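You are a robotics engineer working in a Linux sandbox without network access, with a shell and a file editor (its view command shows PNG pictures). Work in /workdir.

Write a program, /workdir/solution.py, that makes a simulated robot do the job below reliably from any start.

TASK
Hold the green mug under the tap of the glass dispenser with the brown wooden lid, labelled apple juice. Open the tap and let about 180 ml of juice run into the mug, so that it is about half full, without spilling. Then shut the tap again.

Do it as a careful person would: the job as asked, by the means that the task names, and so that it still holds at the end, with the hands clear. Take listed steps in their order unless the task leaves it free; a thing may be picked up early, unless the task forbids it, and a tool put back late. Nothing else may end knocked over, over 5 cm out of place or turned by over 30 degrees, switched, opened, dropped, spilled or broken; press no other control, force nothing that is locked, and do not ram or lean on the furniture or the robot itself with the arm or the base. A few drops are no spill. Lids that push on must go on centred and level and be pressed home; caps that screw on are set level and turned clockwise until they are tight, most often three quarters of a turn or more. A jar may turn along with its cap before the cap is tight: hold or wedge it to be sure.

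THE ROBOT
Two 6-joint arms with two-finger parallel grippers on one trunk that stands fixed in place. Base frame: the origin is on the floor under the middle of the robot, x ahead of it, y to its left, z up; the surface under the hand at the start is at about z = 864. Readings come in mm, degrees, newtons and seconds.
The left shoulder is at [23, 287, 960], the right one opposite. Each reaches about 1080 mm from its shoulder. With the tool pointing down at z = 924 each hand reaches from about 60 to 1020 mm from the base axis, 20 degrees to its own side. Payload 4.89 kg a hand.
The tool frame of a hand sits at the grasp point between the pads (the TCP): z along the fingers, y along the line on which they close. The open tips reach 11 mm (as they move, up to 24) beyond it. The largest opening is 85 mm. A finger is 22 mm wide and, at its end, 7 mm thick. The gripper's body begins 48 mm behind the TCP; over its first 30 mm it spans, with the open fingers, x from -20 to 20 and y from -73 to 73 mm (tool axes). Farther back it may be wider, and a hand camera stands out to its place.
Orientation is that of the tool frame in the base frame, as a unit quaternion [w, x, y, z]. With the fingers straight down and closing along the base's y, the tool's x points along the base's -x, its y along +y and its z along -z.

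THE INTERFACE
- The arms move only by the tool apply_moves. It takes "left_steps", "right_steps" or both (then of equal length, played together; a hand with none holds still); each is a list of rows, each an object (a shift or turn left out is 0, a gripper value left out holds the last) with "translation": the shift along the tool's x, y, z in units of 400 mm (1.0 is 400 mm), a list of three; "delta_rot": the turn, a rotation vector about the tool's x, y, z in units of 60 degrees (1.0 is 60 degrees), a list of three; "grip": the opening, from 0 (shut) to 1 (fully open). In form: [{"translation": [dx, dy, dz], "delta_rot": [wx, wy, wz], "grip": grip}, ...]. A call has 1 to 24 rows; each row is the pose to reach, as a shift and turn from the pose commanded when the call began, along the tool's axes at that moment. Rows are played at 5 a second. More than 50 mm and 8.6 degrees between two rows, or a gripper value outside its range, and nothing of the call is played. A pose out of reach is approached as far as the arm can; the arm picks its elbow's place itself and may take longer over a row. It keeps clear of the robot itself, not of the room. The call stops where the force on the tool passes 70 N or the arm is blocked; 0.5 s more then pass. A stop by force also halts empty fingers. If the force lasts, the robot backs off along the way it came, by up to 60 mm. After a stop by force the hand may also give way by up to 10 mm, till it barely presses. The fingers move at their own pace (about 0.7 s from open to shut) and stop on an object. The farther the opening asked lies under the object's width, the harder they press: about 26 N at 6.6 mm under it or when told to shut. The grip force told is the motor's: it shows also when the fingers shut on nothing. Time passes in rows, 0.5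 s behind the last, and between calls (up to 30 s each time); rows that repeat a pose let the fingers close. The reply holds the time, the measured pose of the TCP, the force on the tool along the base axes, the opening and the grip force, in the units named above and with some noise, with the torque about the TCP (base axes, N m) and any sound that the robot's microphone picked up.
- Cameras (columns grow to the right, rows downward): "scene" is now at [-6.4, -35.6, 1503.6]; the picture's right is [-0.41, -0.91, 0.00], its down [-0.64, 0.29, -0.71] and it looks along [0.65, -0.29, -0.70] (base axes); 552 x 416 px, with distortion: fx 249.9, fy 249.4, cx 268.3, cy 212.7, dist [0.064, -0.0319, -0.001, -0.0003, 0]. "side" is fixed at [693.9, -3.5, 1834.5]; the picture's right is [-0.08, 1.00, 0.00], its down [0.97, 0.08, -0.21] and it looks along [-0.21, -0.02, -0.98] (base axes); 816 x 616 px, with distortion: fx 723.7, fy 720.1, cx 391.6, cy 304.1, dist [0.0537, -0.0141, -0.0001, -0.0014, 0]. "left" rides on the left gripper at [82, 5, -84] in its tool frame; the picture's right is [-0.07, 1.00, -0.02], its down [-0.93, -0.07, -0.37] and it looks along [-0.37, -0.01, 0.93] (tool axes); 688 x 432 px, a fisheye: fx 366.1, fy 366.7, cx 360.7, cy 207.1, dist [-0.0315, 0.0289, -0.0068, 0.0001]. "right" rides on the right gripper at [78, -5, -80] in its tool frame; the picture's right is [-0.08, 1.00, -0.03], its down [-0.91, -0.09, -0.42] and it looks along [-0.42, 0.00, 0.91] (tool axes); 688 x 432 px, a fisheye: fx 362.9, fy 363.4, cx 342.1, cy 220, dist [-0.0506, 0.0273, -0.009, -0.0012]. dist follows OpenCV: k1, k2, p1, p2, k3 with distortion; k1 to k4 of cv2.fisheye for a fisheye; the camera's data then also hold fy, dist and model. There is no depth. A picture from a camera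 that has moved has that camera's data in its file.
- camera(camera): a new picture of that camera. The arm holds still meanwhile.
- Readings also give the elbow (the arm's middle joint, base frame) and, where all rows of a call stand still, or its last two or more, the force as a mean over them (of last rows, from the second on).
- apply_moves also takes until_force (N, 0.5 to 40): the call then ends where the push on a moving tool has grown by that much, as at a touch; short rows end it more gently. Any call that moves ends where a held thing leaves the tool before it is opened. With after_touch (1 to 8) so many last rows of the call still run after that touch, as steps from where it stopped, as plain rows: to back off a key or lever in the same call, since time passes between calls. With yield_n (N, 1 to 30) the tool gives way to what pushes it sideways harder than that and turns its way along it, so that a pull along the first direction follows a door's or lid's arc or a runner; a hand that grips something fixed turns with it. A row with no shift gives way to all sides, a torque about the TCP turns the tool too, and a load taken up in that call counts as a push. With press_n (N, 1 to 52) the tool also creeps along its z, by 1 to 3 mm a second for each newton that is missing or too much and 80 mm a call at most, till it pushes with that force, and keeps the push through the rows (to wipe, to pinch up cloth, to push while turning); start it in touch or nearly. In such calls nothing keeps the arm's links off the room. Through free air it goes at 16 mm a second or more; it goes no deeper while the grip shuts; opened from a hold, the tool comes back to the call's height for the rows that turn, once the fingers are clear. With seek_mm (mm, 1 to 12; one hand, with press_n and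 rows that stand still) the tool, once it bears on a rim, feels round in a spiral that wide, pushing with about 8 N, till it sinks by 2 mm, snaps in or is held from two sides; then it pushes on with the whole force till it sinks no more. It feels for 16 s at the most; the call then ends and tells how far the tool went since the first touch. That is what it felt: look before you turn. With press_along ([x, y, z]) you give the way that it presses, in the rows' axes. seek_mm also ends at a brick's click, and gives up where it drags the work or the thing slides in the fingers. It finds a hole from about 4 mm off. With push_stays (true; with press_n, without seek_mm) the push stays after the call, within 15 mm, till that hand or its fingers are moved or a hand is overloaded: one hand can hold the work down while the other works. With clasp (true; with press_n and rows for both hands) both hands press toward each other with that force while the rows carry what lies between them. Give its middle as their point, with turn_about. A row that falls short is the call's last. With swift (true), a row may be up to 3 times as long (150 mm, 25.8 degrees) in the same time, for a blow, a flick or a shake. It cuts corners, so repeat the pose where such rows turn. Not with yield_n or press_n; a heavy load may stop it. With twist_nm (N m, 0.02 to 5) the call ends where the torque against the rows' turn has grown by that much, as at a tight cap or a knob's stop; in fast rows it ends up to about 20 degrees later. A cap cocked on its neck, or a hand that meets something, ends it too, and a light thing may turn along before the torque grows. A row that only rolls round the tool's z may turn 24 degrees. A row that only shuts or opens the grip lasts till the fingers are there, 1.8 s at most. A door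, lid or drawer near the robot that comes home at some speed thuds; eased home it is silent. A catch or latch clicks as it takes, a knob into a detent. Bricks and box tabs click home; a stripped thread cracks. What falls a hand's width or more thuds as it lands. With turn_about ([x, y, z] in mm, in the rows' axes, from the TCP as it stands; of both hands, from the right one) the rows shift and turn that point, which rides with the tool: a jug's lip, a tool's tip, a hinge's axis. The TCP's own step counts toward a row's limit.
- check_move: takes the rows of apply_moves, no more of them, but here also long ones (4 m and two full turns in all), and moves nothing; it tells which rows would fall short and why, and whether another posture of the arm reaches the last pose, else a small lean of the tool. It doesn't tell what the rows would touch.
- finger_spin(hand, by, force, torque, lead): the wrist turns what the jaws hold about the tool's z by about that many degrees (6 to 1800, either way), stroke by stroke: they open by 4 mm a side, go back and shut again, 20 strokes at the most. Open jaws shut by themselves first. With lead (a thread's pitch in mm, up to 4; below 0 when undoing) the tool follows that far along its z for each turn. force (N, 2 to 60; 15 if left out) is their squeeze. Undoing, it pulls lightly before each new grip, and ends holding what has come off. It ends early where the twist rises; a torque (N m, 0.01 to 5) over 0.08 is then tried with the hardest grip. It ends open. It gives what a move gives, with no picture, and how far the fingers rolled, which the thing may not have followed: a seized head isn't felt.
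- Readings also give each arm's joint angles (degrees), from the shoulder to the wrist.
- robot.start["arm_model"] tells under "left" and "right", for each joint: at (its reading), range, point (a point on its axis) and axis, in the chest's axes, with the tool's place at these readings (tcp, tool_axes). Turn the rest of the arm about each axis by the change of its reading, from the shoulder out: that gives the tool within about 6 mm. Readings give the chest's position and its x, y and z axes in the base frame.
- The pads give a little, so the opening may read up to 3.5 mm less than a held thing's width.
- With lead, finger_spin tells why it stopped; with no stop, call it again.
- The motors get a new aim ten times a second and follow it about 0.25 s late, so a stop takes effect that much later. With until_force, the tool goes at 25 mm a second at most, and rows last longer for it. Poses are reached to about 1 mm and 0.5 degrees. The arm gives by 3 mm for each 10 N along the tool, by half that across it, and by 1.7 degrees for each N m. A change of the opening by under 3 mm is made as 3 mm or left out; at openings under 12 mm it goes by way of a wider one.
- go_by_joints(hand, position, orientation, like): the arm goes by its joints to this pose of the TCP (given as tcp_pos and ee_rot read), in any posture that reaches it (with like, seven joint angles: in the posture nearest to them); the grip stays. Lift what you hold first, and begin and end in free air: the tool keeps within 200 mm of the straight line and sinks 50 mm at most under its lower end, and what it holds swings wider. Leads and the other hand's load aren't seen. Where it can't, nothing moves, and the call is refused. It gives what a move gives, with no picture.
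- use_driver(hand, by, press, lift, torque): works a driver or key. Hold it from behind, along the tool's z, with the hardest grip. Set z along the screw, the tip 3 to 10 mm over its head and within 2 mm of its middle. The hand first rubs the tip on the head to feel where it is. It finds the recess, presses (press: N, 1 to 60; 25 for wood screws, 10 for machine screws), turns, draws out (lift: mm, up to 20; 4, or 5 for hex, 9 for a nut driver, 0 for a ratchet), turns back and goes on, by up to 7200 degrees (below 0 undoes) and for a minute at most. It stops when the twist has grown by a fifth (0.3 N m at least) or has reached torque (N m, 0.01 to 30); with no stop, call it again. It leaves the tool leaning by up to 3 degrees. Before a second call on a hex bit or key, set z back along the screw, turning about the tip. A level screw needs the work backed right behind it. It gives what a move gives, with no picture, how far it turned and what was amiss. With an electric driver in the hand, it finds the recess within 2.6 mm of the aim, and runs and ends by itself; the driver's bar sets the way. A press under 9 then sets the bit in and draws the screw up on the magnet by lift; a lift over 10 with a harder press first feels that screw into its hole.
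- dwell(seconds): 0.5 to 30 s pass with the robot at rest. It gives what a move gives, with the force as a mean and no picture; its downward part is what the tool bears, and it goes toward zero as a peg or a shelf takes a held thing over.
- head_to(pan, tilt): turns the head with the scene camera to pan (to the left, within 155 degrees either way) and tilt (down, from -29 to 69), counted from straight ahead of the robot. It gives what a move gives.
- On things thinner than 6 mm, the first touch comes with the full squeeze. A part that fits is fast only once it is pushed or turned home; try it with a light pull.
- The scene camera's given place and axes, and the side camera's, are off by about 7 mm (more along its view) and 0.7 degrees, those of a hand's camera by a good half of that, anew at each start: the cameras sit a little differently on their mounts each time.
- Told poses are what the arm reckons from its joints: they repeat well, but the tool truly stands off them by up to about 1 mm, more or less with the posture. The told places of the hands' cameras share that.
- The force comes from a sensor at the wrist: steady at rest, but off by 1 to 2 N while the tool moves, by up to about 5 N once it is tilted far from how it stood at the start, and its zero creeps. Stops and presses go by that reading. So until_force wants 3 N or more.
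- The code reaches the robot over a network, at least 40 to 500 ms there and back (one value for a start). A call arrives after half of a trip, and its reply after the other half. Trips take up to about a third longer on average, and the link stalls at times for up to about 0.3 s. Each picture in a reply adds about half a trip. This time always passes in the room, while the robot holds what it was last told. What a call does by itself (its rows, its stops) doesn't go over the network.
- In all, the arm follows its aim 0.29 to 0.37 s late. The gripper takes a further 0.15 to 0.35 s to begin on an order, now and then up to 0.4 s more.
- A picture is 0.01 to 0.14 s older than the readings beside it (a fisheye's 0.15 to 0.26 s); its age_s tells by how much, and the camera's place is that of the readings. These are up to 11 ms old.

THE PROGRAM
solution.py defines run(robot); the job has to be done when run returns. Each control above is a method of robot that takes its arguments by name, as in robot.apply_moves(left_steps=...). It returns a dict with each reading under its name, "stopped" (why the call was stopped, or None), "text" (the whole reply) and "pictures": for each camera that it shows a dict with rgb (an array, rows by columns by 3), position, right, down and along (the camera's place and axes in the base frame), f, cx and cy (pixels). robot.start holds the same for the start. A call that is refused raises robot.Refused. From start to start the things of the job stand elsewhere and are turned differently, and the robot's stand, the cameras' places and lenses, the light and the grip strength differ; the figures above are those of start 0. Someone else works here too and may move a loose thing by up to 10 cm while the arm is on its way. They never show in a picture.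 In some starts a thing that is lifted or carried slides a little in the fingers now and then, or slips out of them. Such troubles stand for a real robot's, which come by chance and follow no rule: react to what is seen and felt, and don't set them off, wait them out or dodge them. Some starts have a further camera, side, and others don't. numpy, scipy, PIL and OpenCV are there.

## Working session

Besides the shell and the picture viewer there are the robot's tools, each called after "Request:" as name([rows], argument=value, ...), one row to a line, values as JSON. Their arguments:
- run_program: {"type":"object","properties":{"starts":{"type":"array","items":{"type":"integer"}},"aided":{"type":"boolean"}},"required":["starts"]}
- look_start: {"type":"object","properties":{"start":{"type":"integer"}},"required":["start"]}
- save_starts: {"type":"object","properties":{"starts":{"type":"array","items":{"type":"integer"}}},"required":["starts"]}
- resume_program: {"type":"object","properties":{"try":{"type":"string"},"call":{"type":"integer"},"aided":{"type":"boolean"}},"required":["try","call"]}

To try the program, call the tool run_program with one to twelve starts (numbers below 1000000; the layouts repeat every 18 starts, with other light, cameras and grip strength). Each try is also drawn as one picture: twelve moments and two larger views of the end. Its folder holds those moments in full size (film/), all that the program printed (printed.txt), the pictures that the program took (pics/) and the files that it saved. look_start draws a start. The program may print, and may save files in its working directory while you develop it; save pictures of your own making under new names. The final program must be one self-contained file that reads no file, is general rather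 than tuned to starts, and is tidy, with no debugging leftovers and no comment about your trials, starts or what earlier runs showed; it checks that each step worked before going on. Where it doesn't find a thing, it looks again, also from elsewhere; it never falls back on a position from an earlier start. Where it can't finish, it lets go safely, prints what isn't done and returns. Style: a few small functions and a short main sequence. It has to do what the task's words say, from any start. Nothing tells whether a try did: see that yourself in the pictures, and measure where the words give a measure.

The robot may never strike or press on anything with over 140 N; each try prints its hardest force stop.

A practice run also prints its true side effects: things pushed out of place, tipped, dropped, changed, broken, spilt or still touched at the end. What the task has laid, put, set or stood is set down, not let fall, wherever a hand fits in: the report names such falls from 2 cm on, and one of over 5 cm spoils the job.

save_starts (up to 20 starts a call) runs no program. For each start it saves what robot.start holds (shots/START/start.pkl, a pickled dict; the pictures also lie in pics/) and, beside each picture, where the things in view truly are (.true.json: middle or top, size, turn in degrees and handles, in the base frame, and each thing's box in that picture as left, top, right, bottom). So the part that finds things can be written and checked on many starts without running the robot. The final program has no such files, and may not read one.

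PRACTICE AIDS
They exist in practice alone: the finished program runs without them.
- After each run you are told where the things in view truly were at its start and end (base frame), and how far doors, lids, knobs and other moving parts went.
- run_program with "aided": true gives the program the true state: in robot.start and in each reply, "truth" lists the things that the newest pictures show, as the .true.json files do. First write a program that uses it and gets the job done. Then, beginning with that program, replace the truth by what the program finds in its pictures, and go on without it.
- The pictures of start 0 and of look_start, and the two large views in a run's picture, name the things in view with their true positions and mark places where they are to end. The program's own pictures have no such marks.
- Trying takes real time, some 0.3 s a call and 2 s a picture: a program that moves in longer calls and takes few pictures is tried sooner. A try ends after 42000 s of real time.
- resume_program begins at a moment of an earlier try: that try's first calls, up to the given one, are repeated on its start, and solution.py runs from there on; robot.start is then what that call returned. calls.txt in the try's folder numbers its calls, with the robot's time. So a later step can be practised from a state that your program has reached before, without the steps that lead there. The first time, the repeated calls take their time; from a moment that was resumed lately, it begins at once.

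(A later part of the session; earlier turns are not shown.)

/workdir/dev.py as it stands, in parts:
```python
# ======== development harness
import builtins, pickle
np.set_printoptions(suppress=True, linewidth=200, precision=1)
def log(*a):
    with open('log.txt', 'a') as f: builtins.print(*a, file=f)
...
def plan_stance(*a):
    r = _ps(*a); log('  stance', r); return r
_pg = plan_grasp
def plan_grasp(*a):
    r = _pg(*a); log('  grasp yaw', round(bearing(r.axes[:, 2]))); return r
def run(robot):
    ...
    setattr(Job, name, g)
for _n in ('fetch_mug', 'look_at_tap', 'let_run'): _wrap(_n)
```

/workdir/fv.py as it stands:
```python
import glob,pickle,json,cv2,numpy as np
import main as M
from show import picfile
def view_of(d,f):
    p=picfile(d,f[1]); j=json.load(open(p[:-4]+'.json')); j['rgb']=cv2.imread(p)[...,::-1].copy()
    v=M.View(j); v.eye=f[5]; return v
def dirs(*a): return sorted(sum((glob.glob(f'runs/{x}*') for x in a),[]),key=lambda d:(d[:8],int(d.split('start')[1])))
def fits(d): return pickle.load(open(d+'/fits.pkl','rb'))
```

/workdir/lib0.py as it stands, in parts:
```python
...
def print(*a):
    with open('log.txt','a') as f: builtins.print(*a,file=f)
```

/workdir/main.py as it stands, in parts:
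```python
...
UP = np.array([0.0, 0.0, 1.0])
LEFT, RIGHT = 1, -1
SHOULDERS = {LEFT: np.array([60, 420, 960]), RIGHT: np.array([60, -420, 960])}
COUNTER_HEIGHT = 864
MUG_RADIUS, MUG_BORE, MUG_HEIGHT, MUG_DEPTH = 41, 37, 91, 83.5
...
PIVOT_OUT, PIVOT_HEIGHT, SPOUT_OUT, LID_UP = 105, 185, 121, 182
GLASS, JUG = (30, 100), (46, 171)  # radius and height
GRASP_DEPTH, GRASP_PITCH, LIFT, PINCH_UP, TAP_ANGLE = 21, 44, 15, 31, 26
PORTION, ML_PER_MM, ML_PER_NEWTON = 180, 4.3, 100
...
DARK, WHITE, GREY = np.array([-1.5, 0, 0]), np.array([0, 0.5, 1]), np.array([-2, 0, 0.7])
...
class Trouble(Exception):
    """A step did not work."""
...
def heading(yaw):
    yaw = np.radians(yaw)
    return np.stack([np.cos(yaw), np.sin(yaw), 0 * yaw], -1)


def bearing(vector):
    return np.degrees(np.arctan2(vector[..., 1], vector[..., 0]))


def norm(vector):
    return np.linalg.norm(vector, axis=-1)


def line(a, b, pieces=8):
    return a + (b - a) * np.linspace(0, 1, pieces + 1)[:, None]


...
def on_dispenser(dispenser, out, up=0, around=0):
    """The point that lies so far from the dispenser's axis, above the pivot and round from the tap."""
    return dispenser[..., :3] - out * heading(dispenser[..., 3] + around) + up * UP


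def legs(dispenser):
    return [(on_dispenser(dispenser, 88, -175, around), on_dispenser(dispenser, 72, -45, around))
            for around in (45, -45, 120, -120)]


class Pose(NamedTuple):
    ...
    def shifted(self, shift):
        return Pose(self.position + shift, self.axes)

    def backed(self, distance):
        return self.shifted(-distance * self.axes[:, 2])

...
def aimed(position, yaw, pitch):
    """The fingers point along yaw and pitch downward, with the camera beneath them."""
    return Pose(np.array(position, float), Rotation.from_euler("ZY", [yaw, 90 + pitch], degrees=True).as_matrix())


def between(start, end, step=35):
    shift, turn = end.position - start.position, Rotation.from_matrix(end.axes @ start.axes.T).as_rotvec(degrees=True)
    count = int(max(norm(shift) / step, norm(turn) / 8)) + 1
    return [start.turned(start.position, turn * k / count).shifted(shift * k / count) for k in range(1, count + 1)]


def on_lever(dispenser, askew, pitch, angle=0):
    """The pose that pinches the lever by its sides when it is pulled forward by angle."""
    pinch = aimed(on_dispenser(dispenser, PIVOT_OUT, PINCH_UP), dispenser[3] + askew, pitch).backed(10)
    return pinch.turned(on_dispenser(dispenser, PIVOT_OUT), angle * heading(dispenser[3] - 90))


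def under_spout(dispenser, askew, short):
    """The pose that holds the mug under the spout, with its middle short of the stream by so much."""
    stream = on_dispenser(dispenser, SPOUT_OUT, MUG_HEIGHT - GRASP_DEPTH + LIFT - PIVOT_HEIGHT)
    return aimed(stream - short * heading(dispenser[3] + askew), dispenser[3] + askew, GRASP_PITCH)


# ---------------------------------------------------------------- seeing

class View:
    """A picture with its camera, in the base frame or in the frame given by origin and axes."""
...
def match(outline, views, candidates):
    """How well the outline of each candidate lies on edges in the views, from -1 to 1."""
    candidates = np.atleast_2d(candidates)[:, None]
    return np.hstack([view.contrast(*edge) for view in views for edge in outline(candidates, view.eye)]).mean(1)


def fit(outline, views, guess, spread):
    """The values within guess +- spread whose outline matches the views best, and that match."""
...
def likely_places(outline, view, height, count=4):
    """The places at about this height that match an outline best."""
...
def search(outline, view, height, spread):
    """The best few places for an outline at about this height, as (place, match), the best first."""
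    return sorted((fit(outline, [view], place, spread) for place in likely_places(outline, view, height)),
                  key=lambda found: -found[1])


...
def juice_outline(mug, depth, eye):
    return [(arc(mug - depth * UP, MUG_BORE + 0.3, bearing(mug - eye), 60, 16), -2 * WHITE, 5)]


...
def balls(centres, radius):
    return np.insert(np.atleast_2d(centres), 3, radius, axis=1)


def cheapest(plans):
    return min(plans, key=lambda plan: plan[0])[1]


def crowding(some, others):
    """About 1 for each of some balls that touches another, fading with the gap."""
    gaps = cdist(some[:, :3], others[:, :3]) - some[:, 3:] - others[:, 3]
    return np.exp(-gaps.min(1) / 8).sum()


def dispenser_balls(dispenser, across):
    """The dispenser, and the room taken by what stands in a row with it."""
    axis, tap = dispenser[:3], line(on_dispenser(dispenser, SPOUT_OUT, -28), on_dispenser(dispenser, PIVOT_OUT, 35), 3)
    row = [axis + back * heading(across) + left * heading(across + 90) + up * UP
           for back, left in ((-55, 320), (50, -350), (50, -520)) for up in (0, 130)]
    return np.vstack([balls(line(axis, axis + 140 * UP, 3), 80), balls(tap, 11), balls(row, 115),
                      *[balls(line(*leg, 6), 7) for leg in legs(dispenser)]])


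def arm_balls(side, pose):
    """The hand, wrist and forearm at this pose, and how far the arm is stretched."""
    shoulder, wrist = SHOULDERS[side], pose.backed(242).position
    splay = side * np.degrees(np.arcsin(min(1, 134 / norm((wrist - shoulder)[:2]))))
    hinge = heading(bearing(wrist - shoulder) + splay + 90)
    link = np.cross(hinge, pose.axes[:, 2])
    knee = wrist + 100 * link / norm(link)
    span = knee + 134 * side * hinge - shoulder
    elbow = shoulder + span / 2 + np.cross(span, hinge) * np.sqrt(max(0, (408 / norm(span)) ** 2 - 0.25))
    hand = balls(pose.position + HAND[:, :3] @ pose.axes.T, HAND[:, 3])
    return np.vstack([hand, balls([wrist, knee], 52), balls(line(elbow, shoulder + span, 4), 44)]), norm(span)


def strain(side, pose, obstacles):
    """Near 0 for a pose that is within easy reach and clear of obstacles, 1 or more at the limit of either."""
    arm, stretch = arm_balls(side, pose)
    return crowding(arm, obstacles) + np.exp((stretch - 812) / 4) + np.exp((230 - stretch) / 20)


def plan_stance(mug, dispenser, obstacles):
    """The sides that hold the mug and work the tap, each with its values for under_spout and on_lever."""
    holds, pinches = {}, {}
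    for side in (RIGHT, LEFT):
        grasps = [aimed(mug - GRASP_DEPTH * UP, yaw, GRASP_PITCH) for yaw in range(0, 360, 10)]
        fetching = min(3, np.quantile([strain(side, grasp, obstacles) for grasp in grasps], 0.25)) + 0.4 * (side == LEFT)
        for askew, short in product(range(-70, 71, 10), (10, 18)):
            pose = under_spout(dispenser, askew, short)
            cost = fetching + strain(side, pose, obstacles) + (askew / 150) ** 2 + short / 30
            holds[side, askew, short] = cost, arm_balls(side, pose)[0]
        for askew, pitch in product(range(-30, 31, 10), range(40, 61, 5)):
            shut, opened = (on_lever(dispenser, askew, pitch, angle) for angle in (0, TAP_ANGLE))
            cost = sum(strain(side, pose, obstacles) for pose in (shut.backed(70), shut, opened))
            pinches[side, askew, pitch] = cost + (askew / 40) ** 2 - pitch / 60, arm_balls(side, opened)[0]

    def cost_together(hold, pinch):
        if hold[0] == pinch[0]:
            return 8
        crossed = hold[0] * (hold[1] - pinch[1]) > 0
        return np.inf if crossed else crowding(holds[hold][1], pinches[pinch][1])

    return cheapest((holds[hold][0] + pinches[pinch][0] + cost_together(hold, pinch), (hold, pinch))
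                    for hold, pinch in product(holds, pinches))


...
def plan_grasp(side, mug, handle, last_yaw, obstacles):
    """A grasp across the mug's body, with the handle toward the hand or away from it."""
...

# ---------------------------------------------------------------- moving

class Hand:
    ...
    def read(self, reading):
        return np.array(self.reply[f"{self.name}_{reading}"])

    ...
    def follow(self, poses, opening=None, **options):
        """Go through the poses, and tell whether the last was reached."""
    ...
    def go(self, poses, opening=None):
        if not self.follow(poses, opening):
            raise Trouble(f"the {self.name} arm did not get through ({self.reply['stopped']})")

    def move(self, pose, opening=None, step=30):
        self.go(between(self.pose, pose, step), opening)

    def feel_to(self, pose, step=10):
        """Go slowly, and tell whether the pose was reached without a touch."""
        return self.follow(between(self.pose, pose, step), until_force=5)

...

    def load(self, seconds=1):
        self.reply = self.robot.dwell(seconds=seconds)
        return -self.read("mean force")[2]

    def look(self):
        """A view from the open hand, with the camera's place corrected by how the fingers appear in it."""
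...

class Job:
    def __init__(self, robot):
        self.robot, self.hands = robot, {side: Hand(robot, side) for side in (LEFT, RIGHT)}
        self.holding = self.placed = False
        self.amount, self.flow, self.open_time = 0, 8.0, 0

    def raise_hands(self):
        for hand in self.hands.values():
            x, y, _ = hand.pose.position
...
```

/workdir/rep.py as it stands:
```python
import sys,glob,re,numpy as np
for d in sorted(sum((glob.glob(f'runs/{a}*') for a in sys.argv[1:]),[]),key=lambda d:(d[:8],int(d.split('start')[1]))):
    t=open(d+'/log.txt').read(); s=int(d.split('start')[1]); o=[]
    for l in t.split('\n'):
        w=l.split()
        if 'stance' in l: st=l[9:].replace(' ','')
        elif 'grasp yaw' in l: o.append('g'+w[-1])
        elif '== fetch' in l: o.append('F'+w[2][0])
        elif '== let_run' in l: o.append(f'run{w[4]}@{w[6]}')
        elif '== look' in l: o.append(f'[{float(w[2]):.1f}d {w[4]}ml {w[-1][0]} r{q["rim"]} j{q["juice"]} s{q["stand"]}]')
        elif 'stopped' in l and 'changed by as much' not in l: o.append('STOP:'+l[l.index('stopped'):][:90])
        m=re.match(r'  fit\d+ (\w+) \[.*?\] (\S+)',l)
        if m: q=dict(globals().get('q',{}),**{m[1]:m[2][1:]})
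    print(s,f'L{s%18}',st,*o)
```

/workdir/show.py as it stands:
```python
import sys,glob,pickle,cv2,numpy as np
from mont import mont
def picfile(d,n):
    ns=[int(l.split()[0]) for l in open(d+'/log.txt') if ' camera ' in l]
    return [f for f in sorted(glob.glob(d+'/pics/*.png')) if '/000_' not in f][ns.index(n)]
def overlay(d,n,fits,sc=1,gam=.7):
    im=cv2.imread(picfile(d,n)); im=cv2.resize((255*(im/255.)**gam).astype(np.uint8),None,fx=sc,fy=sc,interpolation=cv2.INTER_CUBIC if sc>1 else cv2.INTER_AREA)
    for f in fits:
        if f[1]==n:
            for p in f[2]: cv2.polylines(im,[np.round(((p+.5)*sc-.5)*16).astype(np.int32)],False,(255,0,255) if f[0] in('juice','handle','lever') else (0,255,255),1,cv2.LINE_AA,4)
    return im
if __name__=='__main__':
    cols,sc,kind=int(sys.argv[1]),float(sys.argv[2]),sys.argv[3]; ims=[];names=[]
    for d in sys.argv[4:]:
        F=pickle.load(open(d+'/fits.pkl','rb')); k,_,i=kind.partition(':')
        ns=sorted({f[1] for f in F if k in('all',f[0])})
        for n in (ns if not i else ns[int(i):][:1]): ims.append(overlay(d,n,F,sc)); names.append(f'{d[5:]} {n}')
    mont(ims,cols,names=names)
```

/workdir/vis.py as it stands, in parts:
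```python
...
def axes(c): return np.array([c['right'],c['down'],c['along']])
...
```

```bash
cd /workdir && python3 - <<'E'
import re
s=open('main.py').read()
def rep(a,b,cnt=1):
    global s
    assert s.count(a)>=1,a
    s=s.replace(a,b)
def between_(a,b,new):
    global s
    i=s.index(a); j=s.index(b,i) if b else len(s)
    s=s[:i]+new+s[j:]
rep("GRASP_DEPTH, GRASP_PITCH, LIFT, PINCH_UP, TAP_ANGLE = 21, 44, 15, 31, 26","GRASP_PITCH, LIFT, PINCH_UP, TAP_ANGLE = 44, 15, 31, 26")
between_("def under_spout(","# ---------------------------------------------------------------- seeing",'''class Grip(NamedTuple):
    """A way to hold the mug: so far out from its axis and under its rim, with the handle at one of these angles."""
    out: float
    depth: float
    width: float
    handle_angles: tuple

    def on(self, mug, yaw):
        return aimed(mug - self.out * heading(yaw) - self.depth * UP, yaw, GRASP_PITCH)

    def mug(self, pose):
        return pose.position + self.out * heading(bearing(pose.axes[:, 2])) + self.depth * UP

    def under_spout(self, dispenser, askew, short):
        """The pose that holds the mug under the spout, with its middle short of the stream by so much."""
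        stream, yaw = on_dispenser(dispenser, SPOUT_OUT, MUG_HEIGHT + LIFT - PIVOT_HEIGHT), dispenser[3] + askew
        return self.on(stream - short * heading(yaw), yaw)


BY_BODY = Grip(out=0, depth=21, width=81, handle_angles=(*range(-45, 46, 5), *range(135, 226, 5)))
BY_HANDLE = Grip(out=72, depth=30, width=11, handle_angles=(180,))


''')
rep("bearing(mug - eye), 60, 16), -2 * WHITE, 5)]","bearing(mug - eye), 40, 16), -3 * WHITE, 0.5)]")
between_("def cheapest(","def crowding(",'''def cheapest(plans):
    return min(plans, key=lambda plan: plan[0])


''')
between_("def dispenser_balls(","def arm_balls(",'''def dispenser_balls(dispenser, height, margin):
    axis, tap = dispenser[:3], line(on_dispenser(dispenser, SPOUT_OUT, -28), on_dispenser(dispenser, PIVOT_OUT, 35), 3)
    return np.vstack([balls(line(axis, axis + height * UP, 3), 80 + margin), balls(tap, 11 + margin),
                      *[balls(line(*leg, 6), 7 + margin) for leg in legs(dispenser)]])


def rack_balls(dispenser, across):
    """The room taken by the cereal rack on the wall beside the dispenser."""
    return balls([dispenser[:3] + 50 * heading(across) + right * heading(across - 90) + up * UP
                  for right, up in product((350, 520), (0, 130))], 115)


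''')
between_("def plan_stance(","# ---------------------------------------------------------------- moving",'''def plan_grasp(side, grip, mug, handle, last_yaw, obstacles):
    """The cost and pose of the easiest grasp of the mug, which is then to be turned until the hand faces last_yaw."""
    plans = []
    for angle in grip.handle_angles:
        turn, askew = (handle + angle - last_yaw + 180) % 360 - 180, (angle + 90) % 180 - 90
        pose = grip.on(mug, last_yaw + turn)
        cost = sum(strain(side, pose.backed(distance), obstacles) for distance in (0, 40, 80))
        plans.append((2 * cost + (askew / 55) ** 4 + (turn / 100) ** 2, pose))
    return cheapest(plans)


def plan_stance(mug, handle, dispenser, obstacles, favourite):
    """The sides that hold the mug and work the tap, each with its values for under_spout and on_lever."""
    holds, pinches = {}, {}
    for side, grip in product(SHOULDERS, (BY_BODY, BY_HANDLE)):
        fetching, _ = plan_grasp(side, grip, mug, handle, dispenser[3] - 40 * side, obstacles)
        fetching += 2.5 * (grip is BY_HANDLE) + 0.6 * (side != favourite)
        for askew, short in product(range(-70, 71, 10), (10, 18)):
            pose = grip.under_spout(dispenser, askew, short)
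            cost = fetching + strain(side, pose, obstacles) + (askew / 150) ** 2 + short / 30
            holds[side, grip, askew, short] = cost, arm_balls(side, pose)[0]
    for side, askew, pitch in product(SHOULDERS, range(-30, 31, 10), range(40, 61, 5)):
        shut, opened = (on_lever(dispenser, askew, pitch, angle) for angle in (0, TAP_ANGLE))
        cost = sum(strain(side, pose, obstacles) for pose in (shut.backed(70), shut, opened))
        pinches[side, askew, pitch] = cost + (askew / 40) ** 2 - pitch / 60, arm_balls(side, opened)[0]

    def cost_together(hold, pinch):
        if hold[0] == pinch[0]:
            return 4.5
        crossed = hold[0] * (hold[2] - pinch[1]) > 0
        return np.inf if crossed else crowding(holds[hold][1], pinches[pinch][1])

    return cheapest((holds[hold][0] + pinches[pinch][0] + cost_together(hold, pinch), (hold, pinch))
                    for hold, pinch in product(holds, pinches))[1]


def plan_overview(side, mug, obstacles):
    """A pose from which the hand's camera looks down on the mug."""
    plans = []
    for askew, pitch in product(range(-60, 61, 15), (85, 70, 55, 45)):
        pose = aimed(mug - 45 * UP, bearing(mug - SHOULDERS[side]) + askew, pitch).backed(235)
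        pose = pose.shifted(-20 * pose.axes[:, 0])
        plans.append((10 * strain(side, pose, obstacles) + (askew / 150) ** 2 - pitch / 200, pose))
    return cheapest(plans)[1]


def plan_way(side, start, end, obstacles, grip=None):
    """The poses of a way that is bent once if that keeps it clearer; a mug in the grip is carried at one height."""
    step = 15 if grip else 30
    straight = between(start, end, step)
    detours = [distance * heading(yaw) + rise * UP
               for distance, yaw, rise in product((40, 90), range(0, 360, 45), [0] if grip else [0, 60])]
    bends = [straight[len(straight) // 2].shifted(detour) for detour in detours]
    ways = [straight] + [between(start, bend, step) + between(bend, end, step) for bend in bends]

    def cost(pose):
        carrying = crowding(balls(grip.mug(pose) - 56 * UP, 74), obstacles) if grip else 0
        return 0.1 + strain(side, pose, obstacles) + carrying

    return cheapest((sum(map(cost, way)), way) for way in ways)[1]


''')
between_("class Job:",None,'''class Counter:
    """Where the things on the counter stand."""

    def __init__(self, view):
        self.across = fit(partial(edge_outline, COUNTER_HEIGHT), [view], [0, 400], [70, 350])[0][0]
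        self.mug, mug_match = search(mug_outline, view, COUNTER_HEIGHT + MUG_HEIGHT, [30, 30, 20])[0]
        (self.handle,), _ = fit(partial(handle_outline, self.mug), [view], [0], 180)
        lids = likely_places(lid_outline, view, COUNTER_HEIGHT + PIVOT_HEIGHT + LID_UP)
        fits = [fit(dispenser_outline, [view], [*(lid - LID_UP * UP), self.across], [50, 30, 15, 80]) for lid in lids]
        self.dispenser, dispenser_match = max(fits, key=lambda found: found[1])
        beside = [*(self.dispenser[:3] + 310 * heading(self.across + 90)), self.across]
        self.to_water_filter = fit(stand_outline, [view], beside, [110, 110, 3, 70])[0] - self.dispenser
        self.glassware = [balls(line(foot + radius * UP, foot + (height - radius) * UP, 2), 1.3 * radius)
                          for radius, height in (GLASS, JUG)
                          for foot, quality in search(partial(glass_outline, radius, height), view, COUNTER_HEIGHT, 10)
                          if quality > 0.6 and norm((foot - self.mug)[:2]) > MUG_RADIUS + radius]
        self.found = mug_match > 0.5 and dispenser_match > 0.45

    def obstacles(self):
        return np.vstack([dispenser_balls(self.dispenser, 140, 0), rack_balls(self.dispenser, self.across),
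                          dispenser_balls(self.dispenser + self.to_water_filter, 190, 28), *self.glassware])

    def measure_dispenser(self, views, spread):
        dispenser, quality = fit(stand_outline, views, self.dispenser, spread)
        if quality < 0.35:
            raise Trouble("the dispenser was not seen where it was expected")
        self.dispenser = dispenser

    def find_mug(self, views):
        mug, quality = search(mug_outline, views[-1], self.dispenser[2] - PIVOT_HEIGHT + MUG_HEIGHT, [12, 12, 3])[0]
        if quality < 0.47:
            raise Trouble("the mug was not seen standing where it was expected")
        self.mug, self.handle = mug, fit(partial(handle_outline, mug), views, [0], 180)[0][0]

    def confirm_mug(self, overview, close_view):
        """Measure the mug in both views, and tell whether it still stands in the second as it did in the first."""
        self.mug, _ = fit(mug_outline, [overview, close_view], self.mug, 5)
        (handle,), quality = fit(partial(handle_outline, self.mug), [close_view], [0], 180)
        turned = quality > 0.45 and heading(handle) @ heading(self.handle) < 0.9
        return match(mug_outline, [close_view], self.mug) > 0.2 and not turned


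class Job:
    def __init__(self, robot):
        self.robot, self.hands = robot, {side: Hand(robot, side) for side in (LEFT, RIGHT)}
        self.opener, self.holder = self.hands.values()
        self.holding = self.placed = False
        self.amount, self.flow, self.open_time = 0, 7.7, 0

    def head_views(self):
        for pan, tilt in ((0, 40), (25, 32), (-25, 32), (0, 55)):
            self.robot.head_to(pan=pan, tilt=tilt)
            yield View(self.robot.camera(camera="scene")["pictures"]["scene"])

    def survey(self):
        for view in self.head_views():
            self.counter = Counter(view)
            if self.counter.found:
                return
        raise Trouble("the upright mug and the juice dispenser were not both found")

    def way(self, hand, pose):
        if norm(pose.position - hand.pose.position) < 8:
            return []
        other_arm, _ = arm_balls(-hand.side, self.hands[-hand.side].pose)
        obstacles = np.vstack([self.counter.obstacles(), other_arm, balls(self.counter.mug - 40 * UP, 55)])
        return plan_way(hand.side, hand.pose, pose, obstacles)

    def look_from(self, hand, pose):
        hand.go(self.way(hand, pose))
        return hand.look()

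    def take_stance(self):
        """Share the work out between the hands."""
        counter = self.counter
        (holder, self.grip, *self.hold), (opener, *self.pinch) = plan_stance(
            counter.mug, counter.handle, counter.dispenser, counter.obstacles(), self.holder.side)
        self.holder, self.opener = self.hands[holder], self.hands[opener]

    def at_lever(self, angle=0):
        return on_lever(self.counter.dispenser, *self.pinch, angle)

    def inspect_dispenser(self):
        """Measure the dispenser from two places close by."""
        self.take_stance()
        views = []
        for distance, spread in ((130, [45, 45, 30, 12]), (0, [12, 12, 10, 5])):
            back = -distance * heading(self.counter.dispenser[3] + self.pinch[0])
            views.append(self.look_from(self.opener, self.at_lever().backed(70).shifted(back)))
            self.counter.measure_dispenser(views, spread)

    def approach_mug(self):
        """Bring the open hand before the mug, wherever that stands now, and give the pose that grasps it."""
        counter, views = self.counter, []
        for _ in range(5):
            hand = self.holder
            self.park(self.hands[-hand.side])
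            overview = self.look_from(hand, plan_overview(hand.side, counter.mug, counter.obstacles()))
            counter.find_mug([*views, overview])
            self.take_stance()
            if self.holder is hand:
                last_yaw = counter.dispenser[3] + self.hold[0]
                _, grasp = plan_grasp(hand.side, self.grip, counter.mug, counter.handle, last_yaw, counter.obstacles())
                views = [self.look_from(hand, grasp.backed(80))]
                if counter.confirm_mug(overview, *views):
                    return grasp.shifted(counter.mug - self.grip.mug(grasp))
        raise Trouble("the mug could not be measured")

    def fetch_mug(self):
        """Take the mug and carry it under the spout; tell whether it is still held there."""
        grasp, hand, grip = self.approach_mug(), self.holder, self.grip
        hand.grip(min(85, grip.width + 34))
        if not hand.feel_to(grasp):
            return False
        tare = hand.load()
        self.holding = abs(hand.grip(grip.width - 9) - grip.width) < 4
        if not self.holding:
            return False
        hand.move(grasp.shifted(LIFT * UP), step=6)
        goal = grip.under_spout(self.counter.dispenser, *self.hold)
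        way = plan_way(hand.side, hand.pose, goal, self.counter.obstacles(), grip)
        arrived = hand.load() > tare + 1 and hand.follow(way, until_force=6)
        self.counter.mug, self.weight = grip.mug(hand.pose), hand.load()
        self.counter.handle += bearing(hand.pose.axes[:, 2]) - bearing(grasp.axes[:, 2])
        return arrived and self.weight > tare + 1

    def place_mug(self):
        """Have the mug under the spout: held, or standing there if no second hand can reach it."""
        self.release_mug()
        self.placed = self.fetch_mug()
        if not self.holding:
            self.holder.draw_back()
        elif self.placed and self.holder is self.opener:
            self.release_mug()
            self.take_stance()
            self.placed = self.holder is self.opener

    def release_mug(self):
        """Stand a held mug on the counter where it is, and draw the hand back."""
        if self.holding:
            self.holder.feel_to(self.holder.pose.shifted(-(LIFT + 8) * UP), step=1.5)
            self.counter.mug = self.grip.mug(self.holder.pose)
            self.holder.draw_back()
        self.holding = self.placed = False

    def park(self, hand):
        hand.follow(self.way(hand, hand.parking), opening=85)

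    def let_go(self):
        self.park(self.hands[-self.holder.side])
        self.release_mug()
        self.park(self.holder)

    def look_at_tap(self):
        """See whether the mug is under the spout and how much it holds; give the lever's angle."""
        view, counter = self.look_from(self.opener, self.at_lever().backed(70)), self.counter
        counter.measure_dispenser([view], [20, 20, 0.5, 6])
        mug, quality = fit(rim_outline, [view], counter.mug, [25, 25, 0.5])
        self.placed &= quality > 0.28 and norm((mug - on_dispenser(counter.dispenser, SPOUT_OUT))[:2]) < 27
        (depth,), quality = fit(partial(juice_outline, mug), [view], [40], 28)
        seen = (MUG_DEPTH - depth) * ML_PER_MM
        if quality > 0.5 and 0.7 * self.amount < seen < 2 * self.amount:
            self.amount, self.flow = seen, seen / self.open_time
        return fit(partial(lever_outline, counter.dispenser), [view], [0], 15)[0][0]

    def let_run(self, amount):
        """Wait with the tap open for the amount to run, and give the time for which juice ran into the mug.

        The growing weight of a held mug tells the flow, and a sudden loss of weight that it has slipped.
        """
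        opened, times, weights = self.opener.reply["clock"] - 1.3, [0], [self.weight]
        while amount / self.flow - times[-1] > 2:
            self.weight = self.holder.load(0.5)
            weights.append(self.weight)
            times.append(self.holder.reply["clock"] - opened)
            if self.holding and weights[-1] < weights[-2] - 1:
                self.placed = False
                return times[-1]
            if self.holding and len(times) > 4:
                flow = np.polyfit(times[1:], weights[1:], 1)[0] * ML_PER_NEWTON
                if flow < 2:
                    return 0
                self.flow = max(flow, 6)
        time.sleep(max(0, amount / self.flow - times[-1]))
        return max(amount / self.flow, times[-1])

    def work_tap(self, amount, ajar=0):
        """Pinch the lever, let the amount run, and press the lever home."""
        hand = self.opener
        hand.move(self.at_lever(ajar).backed(40), opening=42, step=12)
        pinched = hand.feel_to(self.at_lever(ajar)) and 13 < hand.grip(9) < 23
        try:
            if pinched and amount and hand.follow(between(hand.pose, self.at_lever(TAP_ANGLE))):
                seconds = self.let_run(amount)
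                self.amount, self.open_time = self.amount + self.flow * seconds, self.open_time + seconds
        finally:
            if pinched:
                hand.follow(between(hand.pose, self.at_lever()) + between(self.at_lever(), self.at_lever(-5), 1.5))
            hand.draw_back(opening=42, distance=70)
        if not pinched:
            raise Trouble("the tap's lever could not be taken")

    def pour(self, amount, shut_angle):
        """Let the amount into the mug, and see that the lever stands again as it did before."""
        self.work_tap(amount)
        for _ in range(3):
            ajar = self.look_at_tap() - max(shut_angle, 0)
            if ajar < 2.2:
                return
            self.work_tap(0, ajar)
        raise Trouble("the tap does not shut")

    def fill_mug(self):
        for _ in range(9):
            missing = PORTION - self.amount
            if missing < 15:
                return
            if not self.placed:
                self.place_mug()
            if self.placed:
                shut_angle = self.look_at_tap()
            if self.placed:
                self.pour(missing if self.holding else min(missing, 110), shut_angle)
        raise Trouble("the mug did not get its portion")

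    def mug_stands(self):
        return any(fit(mug_outline, [view], self.counter.mug, 30)[1] > 0.45 for view in self.head_views())


def run(robot):
    job = Job(robot)
    for hand in job.hands.values():
        hand.rise()
    for _ in range(3):
        try:
            job.survey()
            job.inspect_dispenser()
            job.fill_mug()
            break
        except (Trouble, robot.Refused) as trouble:
            print(f"Setback: {trouble}.")
        finally:
            job.let_go()
    print(f"{job.amount:.0f} ml, stands {job.mug_stands()}")
''')
rep('''    def load(self, seconds=1):''','''    def draw_back(self, opening=85, distance=80):
        """Let go, go back along the fingers and open them fully."""
        self.grip(opening)
        self.follow(between(self.pose, self.pose.backed(distance), 15))
        self.grip(85)

    def rise(self):
        """Go up and aside, out of the head's sight."""
        x, y, _ = self.pose.position
        raised = Pose(np.array([min(x, self.parking.position[0]), y, self.parking.position[2]]), self.pose.axes)
        self.follow(between(self.pose, raised) + between(raised, self.parking), opening=85)
        self.look()

    def load(self, seconds=1):''')
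open('main.py','w').write(s)
d=open('dev.py').read()
d=d.replace("log('  stance', r)","log('  stance', (r[0][0], 'H' if r[0][1].out else 'B', *r[0][2:]), r[1])").replace("log('  grasp yaw', round(bearing(r.axes[:, 2]))); return r","sys._getframe(1).f_code.co_name == 'plan_stance' or log(f'  cost {r[0]:.1f} grasp yaw', round(bearing(r[1].axes[:, 2]))); return r").replace("import builtins, pickle","import builtins, pickle, sys")
d=d.replace("('fetch_mug', 'look_at_tap', 'let_run')","('fetch_mug', 'look_at_tap', 'work_tap')")
open('dev.py','w').write(d)
r=open('rep.py').read()
r=r.replace("if 'stance' in l: st=l[9:].replace(' ','')","if 'stance' in l:\n            n=re.sub(r\"[ ']\",'',l[9:])\n            if n not in [x for x in o if x[0]=='('][-1:]: o.append(n)").replace("'== let_run'","'== work_tap'").replace(",st,*o)",",*o)")
open('rep.py','w').write(r)
E
cat > t6.py <<'E'
from fv import *
from main import *
import sys
L=pickle.load(open('layouts.pkl','rb'))
try: C=pickle.load(open('counters.pkl','rb'))
except Exception:
    C={}
    for d in dirs('013','014'):
        f=[f for f in fits(d) if f[0]=='dispenser'][0]; C[int(d[14:])%18]=Counter(view_of(d,f))
    pickle.dump(C,open('counters.pkl','wb'))
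gap=lambda a,b:round((cdist(a[:,:3],b[:,:3])-a[:,3:]-b[:,3]).min())
def tell(s,mug,handle,fav=-1):
    l=L[s]; c=C[s]; c.dispenser=D=l['disp']; ob=c.obstacles(); t=time.time()
    h,p=plan_stance(mug,handle,D,ob,fav); side,s2=h[0],p[0]; t=time.time()-t
    A,sa=arm_balls(side,h[1].under_spout(D,*h[2:])); B,sb=arm_balls(s2,on_lever(D,*p[1:],26)); B0,sb0=arm_balls(s2,on_lever(D,*p[1:]))
    k,g=plan_grasp(side,h[1],mug,handle,D[3]+h[2],ob); G,sg=arm_balls(side,g); o=plan_overview(side,mug,ob)
    w=plan_way(side,g.shifted(15*UP),h[1].under_spout(D,*h[2:]),ob,h[1])
    print(s,round(D[3]-l['normal']),(h[0],h[1].out,*h[2:]),p,f"str {sa:.0f} {sb0:.0f} gaps {gap(A,ob)} {gap(B[11:],ob)} {gap(A,B)} grasp {bearing(g.axes[:,2]):.0f} cost {k:.1f} gap {gap(G,ob)} way {min(gap(arm_balls(side,q)[0],ob) for q in w)} str {sg:.0f} ov {np.degrees(np.arcsin(-o.axes[2,2])):.0f} headhandle err {(c.handle-l['handle']+180)%360-180:.0f} t {t:.1f}")
if __name__=='__main__':
  for s,l in L.items(): tell(s,l['mug'],l['handle'])
  for m,h in (([995,39,944],-154),([962,36,944],-166),([903,76,944],-155),([877,12,944],-164)): tell(16,np.array(m,float),h)
E
python3 t6.py
```

```text
0 -36 (-1, 0, 40, 18) (1, 0, 60) str 527 683 gaps 29 67 13 grasp 45 cost 0.3 gap 32 way 29 str 415 ov 85 headhandle err 2 t 0.1
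1 -1 (-1, 0, 40, 18) (1, 0, 60) str 401 608 gaps 29 104 13 grasp 2 cost 0.1 gap 78 way 29 str 398 ov 85 headhandle err 1 t 0.1
2 2 (-1, 0, 40, 18) (1, 0, 60) str 350 581 gaps 29 123 13 grasp 94 cost 0.4 gap 65 way 29 str 352 ov 85 headhandle err 5 t 0.1
3 -44 (-1, 0, 50, 10) (1, 10, 60) str 781 706 gaps 20 89 11 grasp 40 cost 0.6 gap 17 way 4 str 528 ov 85 headhandle err 147 t 0.1
4 -37 (-1, 0, 60, 18) (1, 10, 50) str 541 807 gaps 16 21 11 grasp -12 cost 0.2 gap 58 way 16 str 338 ov 85 headhandle err 29 t 0.1
5 -39 (-1, 0, 50, 18) (1, 10, 55) str 440 452 gaps 22 61 12 grasp 3 cost 0.1 gap 32 way 20 str 329 ov 85 headhandle err 3 t 0.1
6 40 (1, 0, -40, 18) (-1, 0, 60) str 675 791 gaps 29 150 13 grasp 42 cost 0.3 gap 31 way 29 str 613 ov 85 headhandle err -77 t 0.1
7 -49 (-1, 0, 70, 18) (1, 30, 50) str 480 452 gaps 6 43 12 grasp -2 cost 0.6 gap 28 way 6 str 296 ov 85 headhandle err 1 t 0.1
8 -13 (-1, 0, 40, 18) (1, 0, 60) str 399 523 gaps 29 89 13 grasp 102 cost 0.6 gap 81 way 29 str 316 ov 85 headhandle err -3 t 0.1
9 -41 (-1, 0, 40, 18) (1, 0, 60) str 523 592 gaps 29 64 13 grasp -6 cost 0.0 gap 77 way 29 str 373 ov 85 headhandle err 2 t 0.1
10 59 (1, 0, -40, 18) (-1, 0, 60) str 497 703 gaps 29 62 13 grasp 33 cost 0.0 gap 129 way 29 str 345 ov 85 headhandle err 1 t 0.1
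11 21 (1, 0, -40, 18) (-1, 0, 60) str 775 771 gaps 29 143 13 grasp -69 cost 0.0 gap 48 way 29 str 667 ov 70 headhandle err -2 t 0.1
12 -26 (-1, 0, 40, 18) (1, 0, 60) str 293 662 gaps 29 104 13 grasp 90 cost 0.7 gap 74 way 29 str 316 ov 85 headhandle err -2 t 0.1
13 -4 (-1, 0, 40, 18) (1, 0, 60) str 433 541 gaps 29 104 13 grasp 70 cost 0.1 gap 50 way 29 str 387 ov 85 headhandle err -2 t 0.1
14 47 (-1, 0, 30, 18) (1, -10, 60) str 440 667 gaps 33 96 11 grasp 83 cost 0.0 gap 89 way 33 str 362 ov 85 headhandle err 4 t 0.1
15 58 (-1, 0, 20, 18) (1, -20, 60) str 572 522 gaps 6 106 9 grasp 116 cost 0.3 gap 68 way 6 str 505 ov 85 headhandle err 5 t 0.1
16 -44 (1, 0, 30, 10) (1, 0, 55) str 745 788 gaps 23 51 -16 grasp 24 cost 0.1 gap 29 way 5 str 777 ov 55 headhandle err -159 t 0.1
17 -18 (-1, 0, 40, 18) (1, 0, 60) str 411 540 gaps 22 111 13 grasp 102 cost 0.7 gap 130 way 22 str 297 ov 85 headhandle err -3 t 0.1
16 -44 (-1, 72, 60, 10) (1, 0, 55) str 802 788 gaps 44 51 51 grasp 26 cost 0.2 gap 36 way 5 str 716 ov 55 headhandle err -159 t 0.1
16 -44 (1, 0, 30, 10) (1, 0, 55) str 745 788 gaps 23 51 -16 grasp 29 cost 0.1 gap 41 way 3 str 793 ov 55 headhandle err -159 t 0.1
16 -44 (1, 0, 30, 10) (1, 0, 55) str 745 788 gaps 23 51 -16 grasp 50 cost 1.6 gap 13 way 4 str 774 ov 70 headhandle err -159 t 0.1
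16 -44 (1, 0, 30, 10) (1, 0, 55) str 745 788 gaps 23 51 -16 grasp 51 cost 6.6 gap -2 way 11 str 792 ov 70 headhandle err -159 t 0.1
```

```bash
cd /workdir && cat > t14.py <<'E'
from t6 import *
l=L[16]; c=C[16]; c.dispenser=D=l['disp']; ob=c.obstacles()
print([g[0].round() for g in c.glassware])
for m,h in ((l['mug'],-176),([995,39,944],-154),([962,36,944],-166),([903,76,944],-155),([877,12,944],-164)):
    m=np.array(m,float); o=[]
    for askew in (20,30,40,50,60):
        k,g=plan_grasp(1,BY_BODY,m,h,D[3]+askew,ob); p=BY_BODY.under_spout(D,askew,18); m2=BY_BODY.mug(p)-15*UP; h2=h+D[3]+askew-bearing(g.axes[:,2])
        k2,g2=plan_grasp(-1,BY_HANDLE,m2,h2,D[3]+50,ob); A,s=arm_balls(-1,g2)
        o.append(f'{askew}: g{bearing(g.axes[:,2]):.0f} s{strain(1,p,ob):.1f} h{h2+180:.0f} k{k2:.1f} {s:.0f}/{gap(A,ob)} |')
    print(*o)
for y in range(10,66,5):
    g2=BY_HANDLE.on(m2,y); A,s=arm_balls(-1,g2); print(y,round(s),gap(A,ob),round(strain(-1,g2,ob),1),end=' | ')
E
python3 t14.py
```

```text
[array([774.,  49., 889.,  39.]), array([692., 137., 887.,  39.]), array([ 822., -505.,  904.,   39.]), array([574., 368., 919.,  60.])]
20: g19 s0.2 h0 k31.1 823/2 | 30: g24 s0.1 h5 k7.8 810/-1 | 40: g29 s0.1 h10 k7.1 799/2 | 50: g29 s0.2 h20 k8.9 784/3 | 60: g29 s3.1 h30 k259.7 778/-14 |
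20: g21 s0.2 h20 k3.7 785/9 | 30: g21 s0.1 h30 k204.2 777/-14 | 40: g21 s0.1 h40 k49.7 777/-7 | 50: g21 s0.2 h50 k0.5 785/22 | 60: g21 s3.1 h60 k0.2 803/52 |
20: g29 s0.2 h0 k31.1 823/2 | 30: g29 s0.1 h10 k7.9 800/2 | 40: g29 s0.1 h20 k6.7 784/5 | 50: g29 s0.2 h30 k262.6 777/-14 | 60: g29 s3.1 h40 k26.2 778/-3 |
20: g50 s0.2 h-10 k26277.7 850/18 | 30: g50 s0.1 h0 k24.6 821/1 | 40: g50 s0.1 h10 k7.1 799/2 | 50: g50 s0.2 h20 k8.9 784/3 | 60: g50 s3.1 h30 k259.7 778/-14 |
20: g51 s0.2 h-20 k78992070.2 882/20 | 30: g51 s0.1 h-10 k19507.4 849/16 | 40: g51 s0.1 h0 k22.0 821/1 | 50: g51 s0.2 h10 k6.1 799/3 | 60: g51 s3.1 h20 k11.3 785/2 |
10 800 3 0.8 | 15 791 11 0.4 | 20 785 2 0.9 | 25 780 -9 3.1 | 30 778 -14 5.8 | 35 777 -12 4.4 | 40 778 -3 1.6 | 45 781 10 0.4 | 50 787 25 0.1 | 55 794 41 0.0 | 60 803 52 0.1 | 65 813 46 1.3 | 
```

```bash
cd /workdir && cat > ed.py <<'E'
class Ed:
    def __init__(s,p='main.py'): s.p=p; s.t=open(p).read()
    def rep(s,a,b):
        assert a in s.t,a
        s.t=s.t.replace(a,b)
    def span(s,a,b,new):
        i=s.t.index(a); j=s.t.index(b,i) if b else len(s.t); s.t=s.t[:i]+new+s.t[j:]
    def save(s): open(s.p,'w').write(s.t)
E
python3 - <<'E'
from ed import Ed
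e=Ed()
e.span('class Grip(','    def under_spout','''class Grip(NamedTuple):
    """A way to hold the mug."""
    out: float  # how far the mug's axis lies from the TCP
    skew: float  # and how far round to the right of the fingers
    depth: float  # of the TCP under the rim
    width: float  # of what lies between the pads
    handle_angles: tuple  # from the handle round to the fingers

    def on(self, mug, yaw):
        return aimed(mug - self.out * heading(yaw - self.skew) - self.depth * UP, yaw, GRASP_PITCH)

    def mug(self, pose):
        return pose.position + self.out * heading(bearing(pose.axes[:, 2]) - self.skew) + self.depth * UP

''')
e.span('BY_BODY =','\n\n\n# ---','''BY_BODY = Grip(0, 0, 21, 81, (*range(-45, 46, 5), *range(135, 226, 5)))
BY_HANDLE = [Grip(77, 0.92 * skew, 38, 11, (180 + skew,)) for skew in range(-30, 31, 15)]''')
e.rep("(BY_BODY, BY_HANDLE))","(BY_BODY, *BY_HANDLE))")
e.rep("(grip is BY_HANDLE)","(grip in BY_HANDLE)")
e.save()
E
cat > t14.py <<'E'
from t6 import *
l=L[16]; c=C[16]; c.dispenser=D=l['disp']; ob=c.obstacles()
for m,h in ((l['mug'],-176),([995,39,944],-154),([962,36,944],-166),([903,76,944],-155),([877,12,944],-164),([962,36,944],-196),([995,39,944],-196)):
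    m=np.array(m,float); tell(16,m,h,1)
    H,p=plan_stance(m,h,D,ob,1)
    if H[0]==p[0]:
      for askew in (H[2],50):
        k,g=plan_grasp(1,BY_BODY,m,h,D[3]+askew,ob); p=BY_BODY.under_spout(D,askew,H[3]); m2=BY_BODY.mug(p)-15*UP; h2=h+D[3]+askew-bearing(g.axes[:,2])
        print('    then',askew,round(h2),end=' '); tell(16,m2,h2,-1)
E
python3 t14.py | cut -c1-130
```

```text
16 -44 (1, 0, 30, 10) (1, 0, 55) str 745 788 gaps 23 51 -16 grasp 24 cost 0.1 gap 29 way 5 str 777 ov 55 headhandle err -159 t 0.3
    then 30 -175 16 -44 (1, 0, 30, 10) (1, 0, 55) str 745 788 gaps 23 51 -16 grasp 30 cost 0.7 gap 19 way 23 str 753 ov 55 headhan
    then 50 -160 16 -44 (1, 0, 30, 10) (1, 0, 55) str 745 788 gaps 23 51 -16 grasp 30 cost 0.7 gap 19 way 23 str 756 ov 55 headhan
16 -44 (-1, 77, 60, 10) (1, 0, 55) str 791 788 gaps 26 51 56 grasp 41 cost 0.2 gap 31 way 2 str 714 ov 55 headhandle err -159 t 0.
16 -44 (1, 0, 30, 10) (1, 0, 55) str 745 788 gaps 23 51 -16 grasp 29 cost 0.1 gap 41 way 3 str 793 ov 55 headhandle err -159 t 0.3
    then 30 -170 16 -44 (1, 0, 30, 10) (1, 0, 55) str 745 788 gaps 23 51 -16 grasp 30 cost 0.6 gap 19 way 23 str 753 ov 55 headhan
    then 50 -150 16 -44 (-1, 77, 70, 10) (1, 0, 55) str 803 788 gaps 45 51 55 grasp 60 cost 0.5 gap 25 way 45 str 793 ov 45 headha
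16 -44 (1, 0, 30, 10) (1, 0, 55) str 745 788 gaps 23 51 -16 grasp 50 cost 1.6 gap 13 way 4 str 774 ov 70 headhandle err -159 t 0.3
    then 30 -180 16 -44 (1, 0, 30, 10) (1, 0, 55) str 745 788 gaps 23 51 -16 grasp 30 cost 0.7 gap 19 way 23 str 753 ov 55 headhan
    then 50 -160 16 -44 (1, 0, 30, 10) (1, 0, 55) str 745 788 gaps 23 51 -16 grasp 30 cost 0.7 gap 19 way 23 str 756 ov 55 headhan
16 -44 (1, 0, 30, 10) (1, 0, 55) str 745 788 gaps 23 51 -16 grasp 51 cost 6.6 gap -2 way 11 str 792 ov 70 headhandle err -159 t 0.
    then 30 -190 16 -44 (1, 0, 30, 10) (1, 0, 55) str 745 788 gaps 23 51 -16 grasp 25 cost 0.9 gap 15 way 23 str 743 ov 55 headhan
    then 50 -170 16 -44 (1, 0, 30, 10) (1, 0, 55) str 745 788 gaps 23 51 -16 grasp 30 cost 0.7 gap 19 way 23 str 756 ov 55 headhan
16 -44 (1, 0, 30, 10) (1, 0, 55) str 745 788 gaps 23 51 -16 grasp 24 cost 0.4 gap 34 way 1 str 783 ov 55 headhandle err -159 t 0.3
    then 30 -195 16 -44 (1, 0, 30, 10) (1, 0, 55) str 745 788 gaps 23 51 -16 grasp 25 cost 1.0 gap 15 way 23 str 743 ov 55 headhan
    then 50 -175 16 -44 (1, 0, 30, 10) (1, 0, 55) str 745 788 gaps 23 51 -16 grasp 30 cost 0.7 gap 19 way 23 str 756 ov 55 headhan
16 -44 (1, 0, 30, 10) (1, 0, 55) str 745 788 gaps 23 51 -16 grasp 19 cost 0.6 gap 18 way 4 str 801 ov 55 headhandle err -159 t 0.3
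    then 30 -190 16 -44 (1, 0, 30, 10) (1, 0, 55) str 745 788 gaps 23 51 -16 grasp 25 cost 0.9 gap 15 way 23 str 743 ov 55 headhan
    then 50 -170 16 -44 (1, 0, 30, 10) (1, 0, 55) str 745 788 gaps 23 51 -16 grasp 30 cost 0.7 gap 19 way 23 str 756 ov 55 headhan
```

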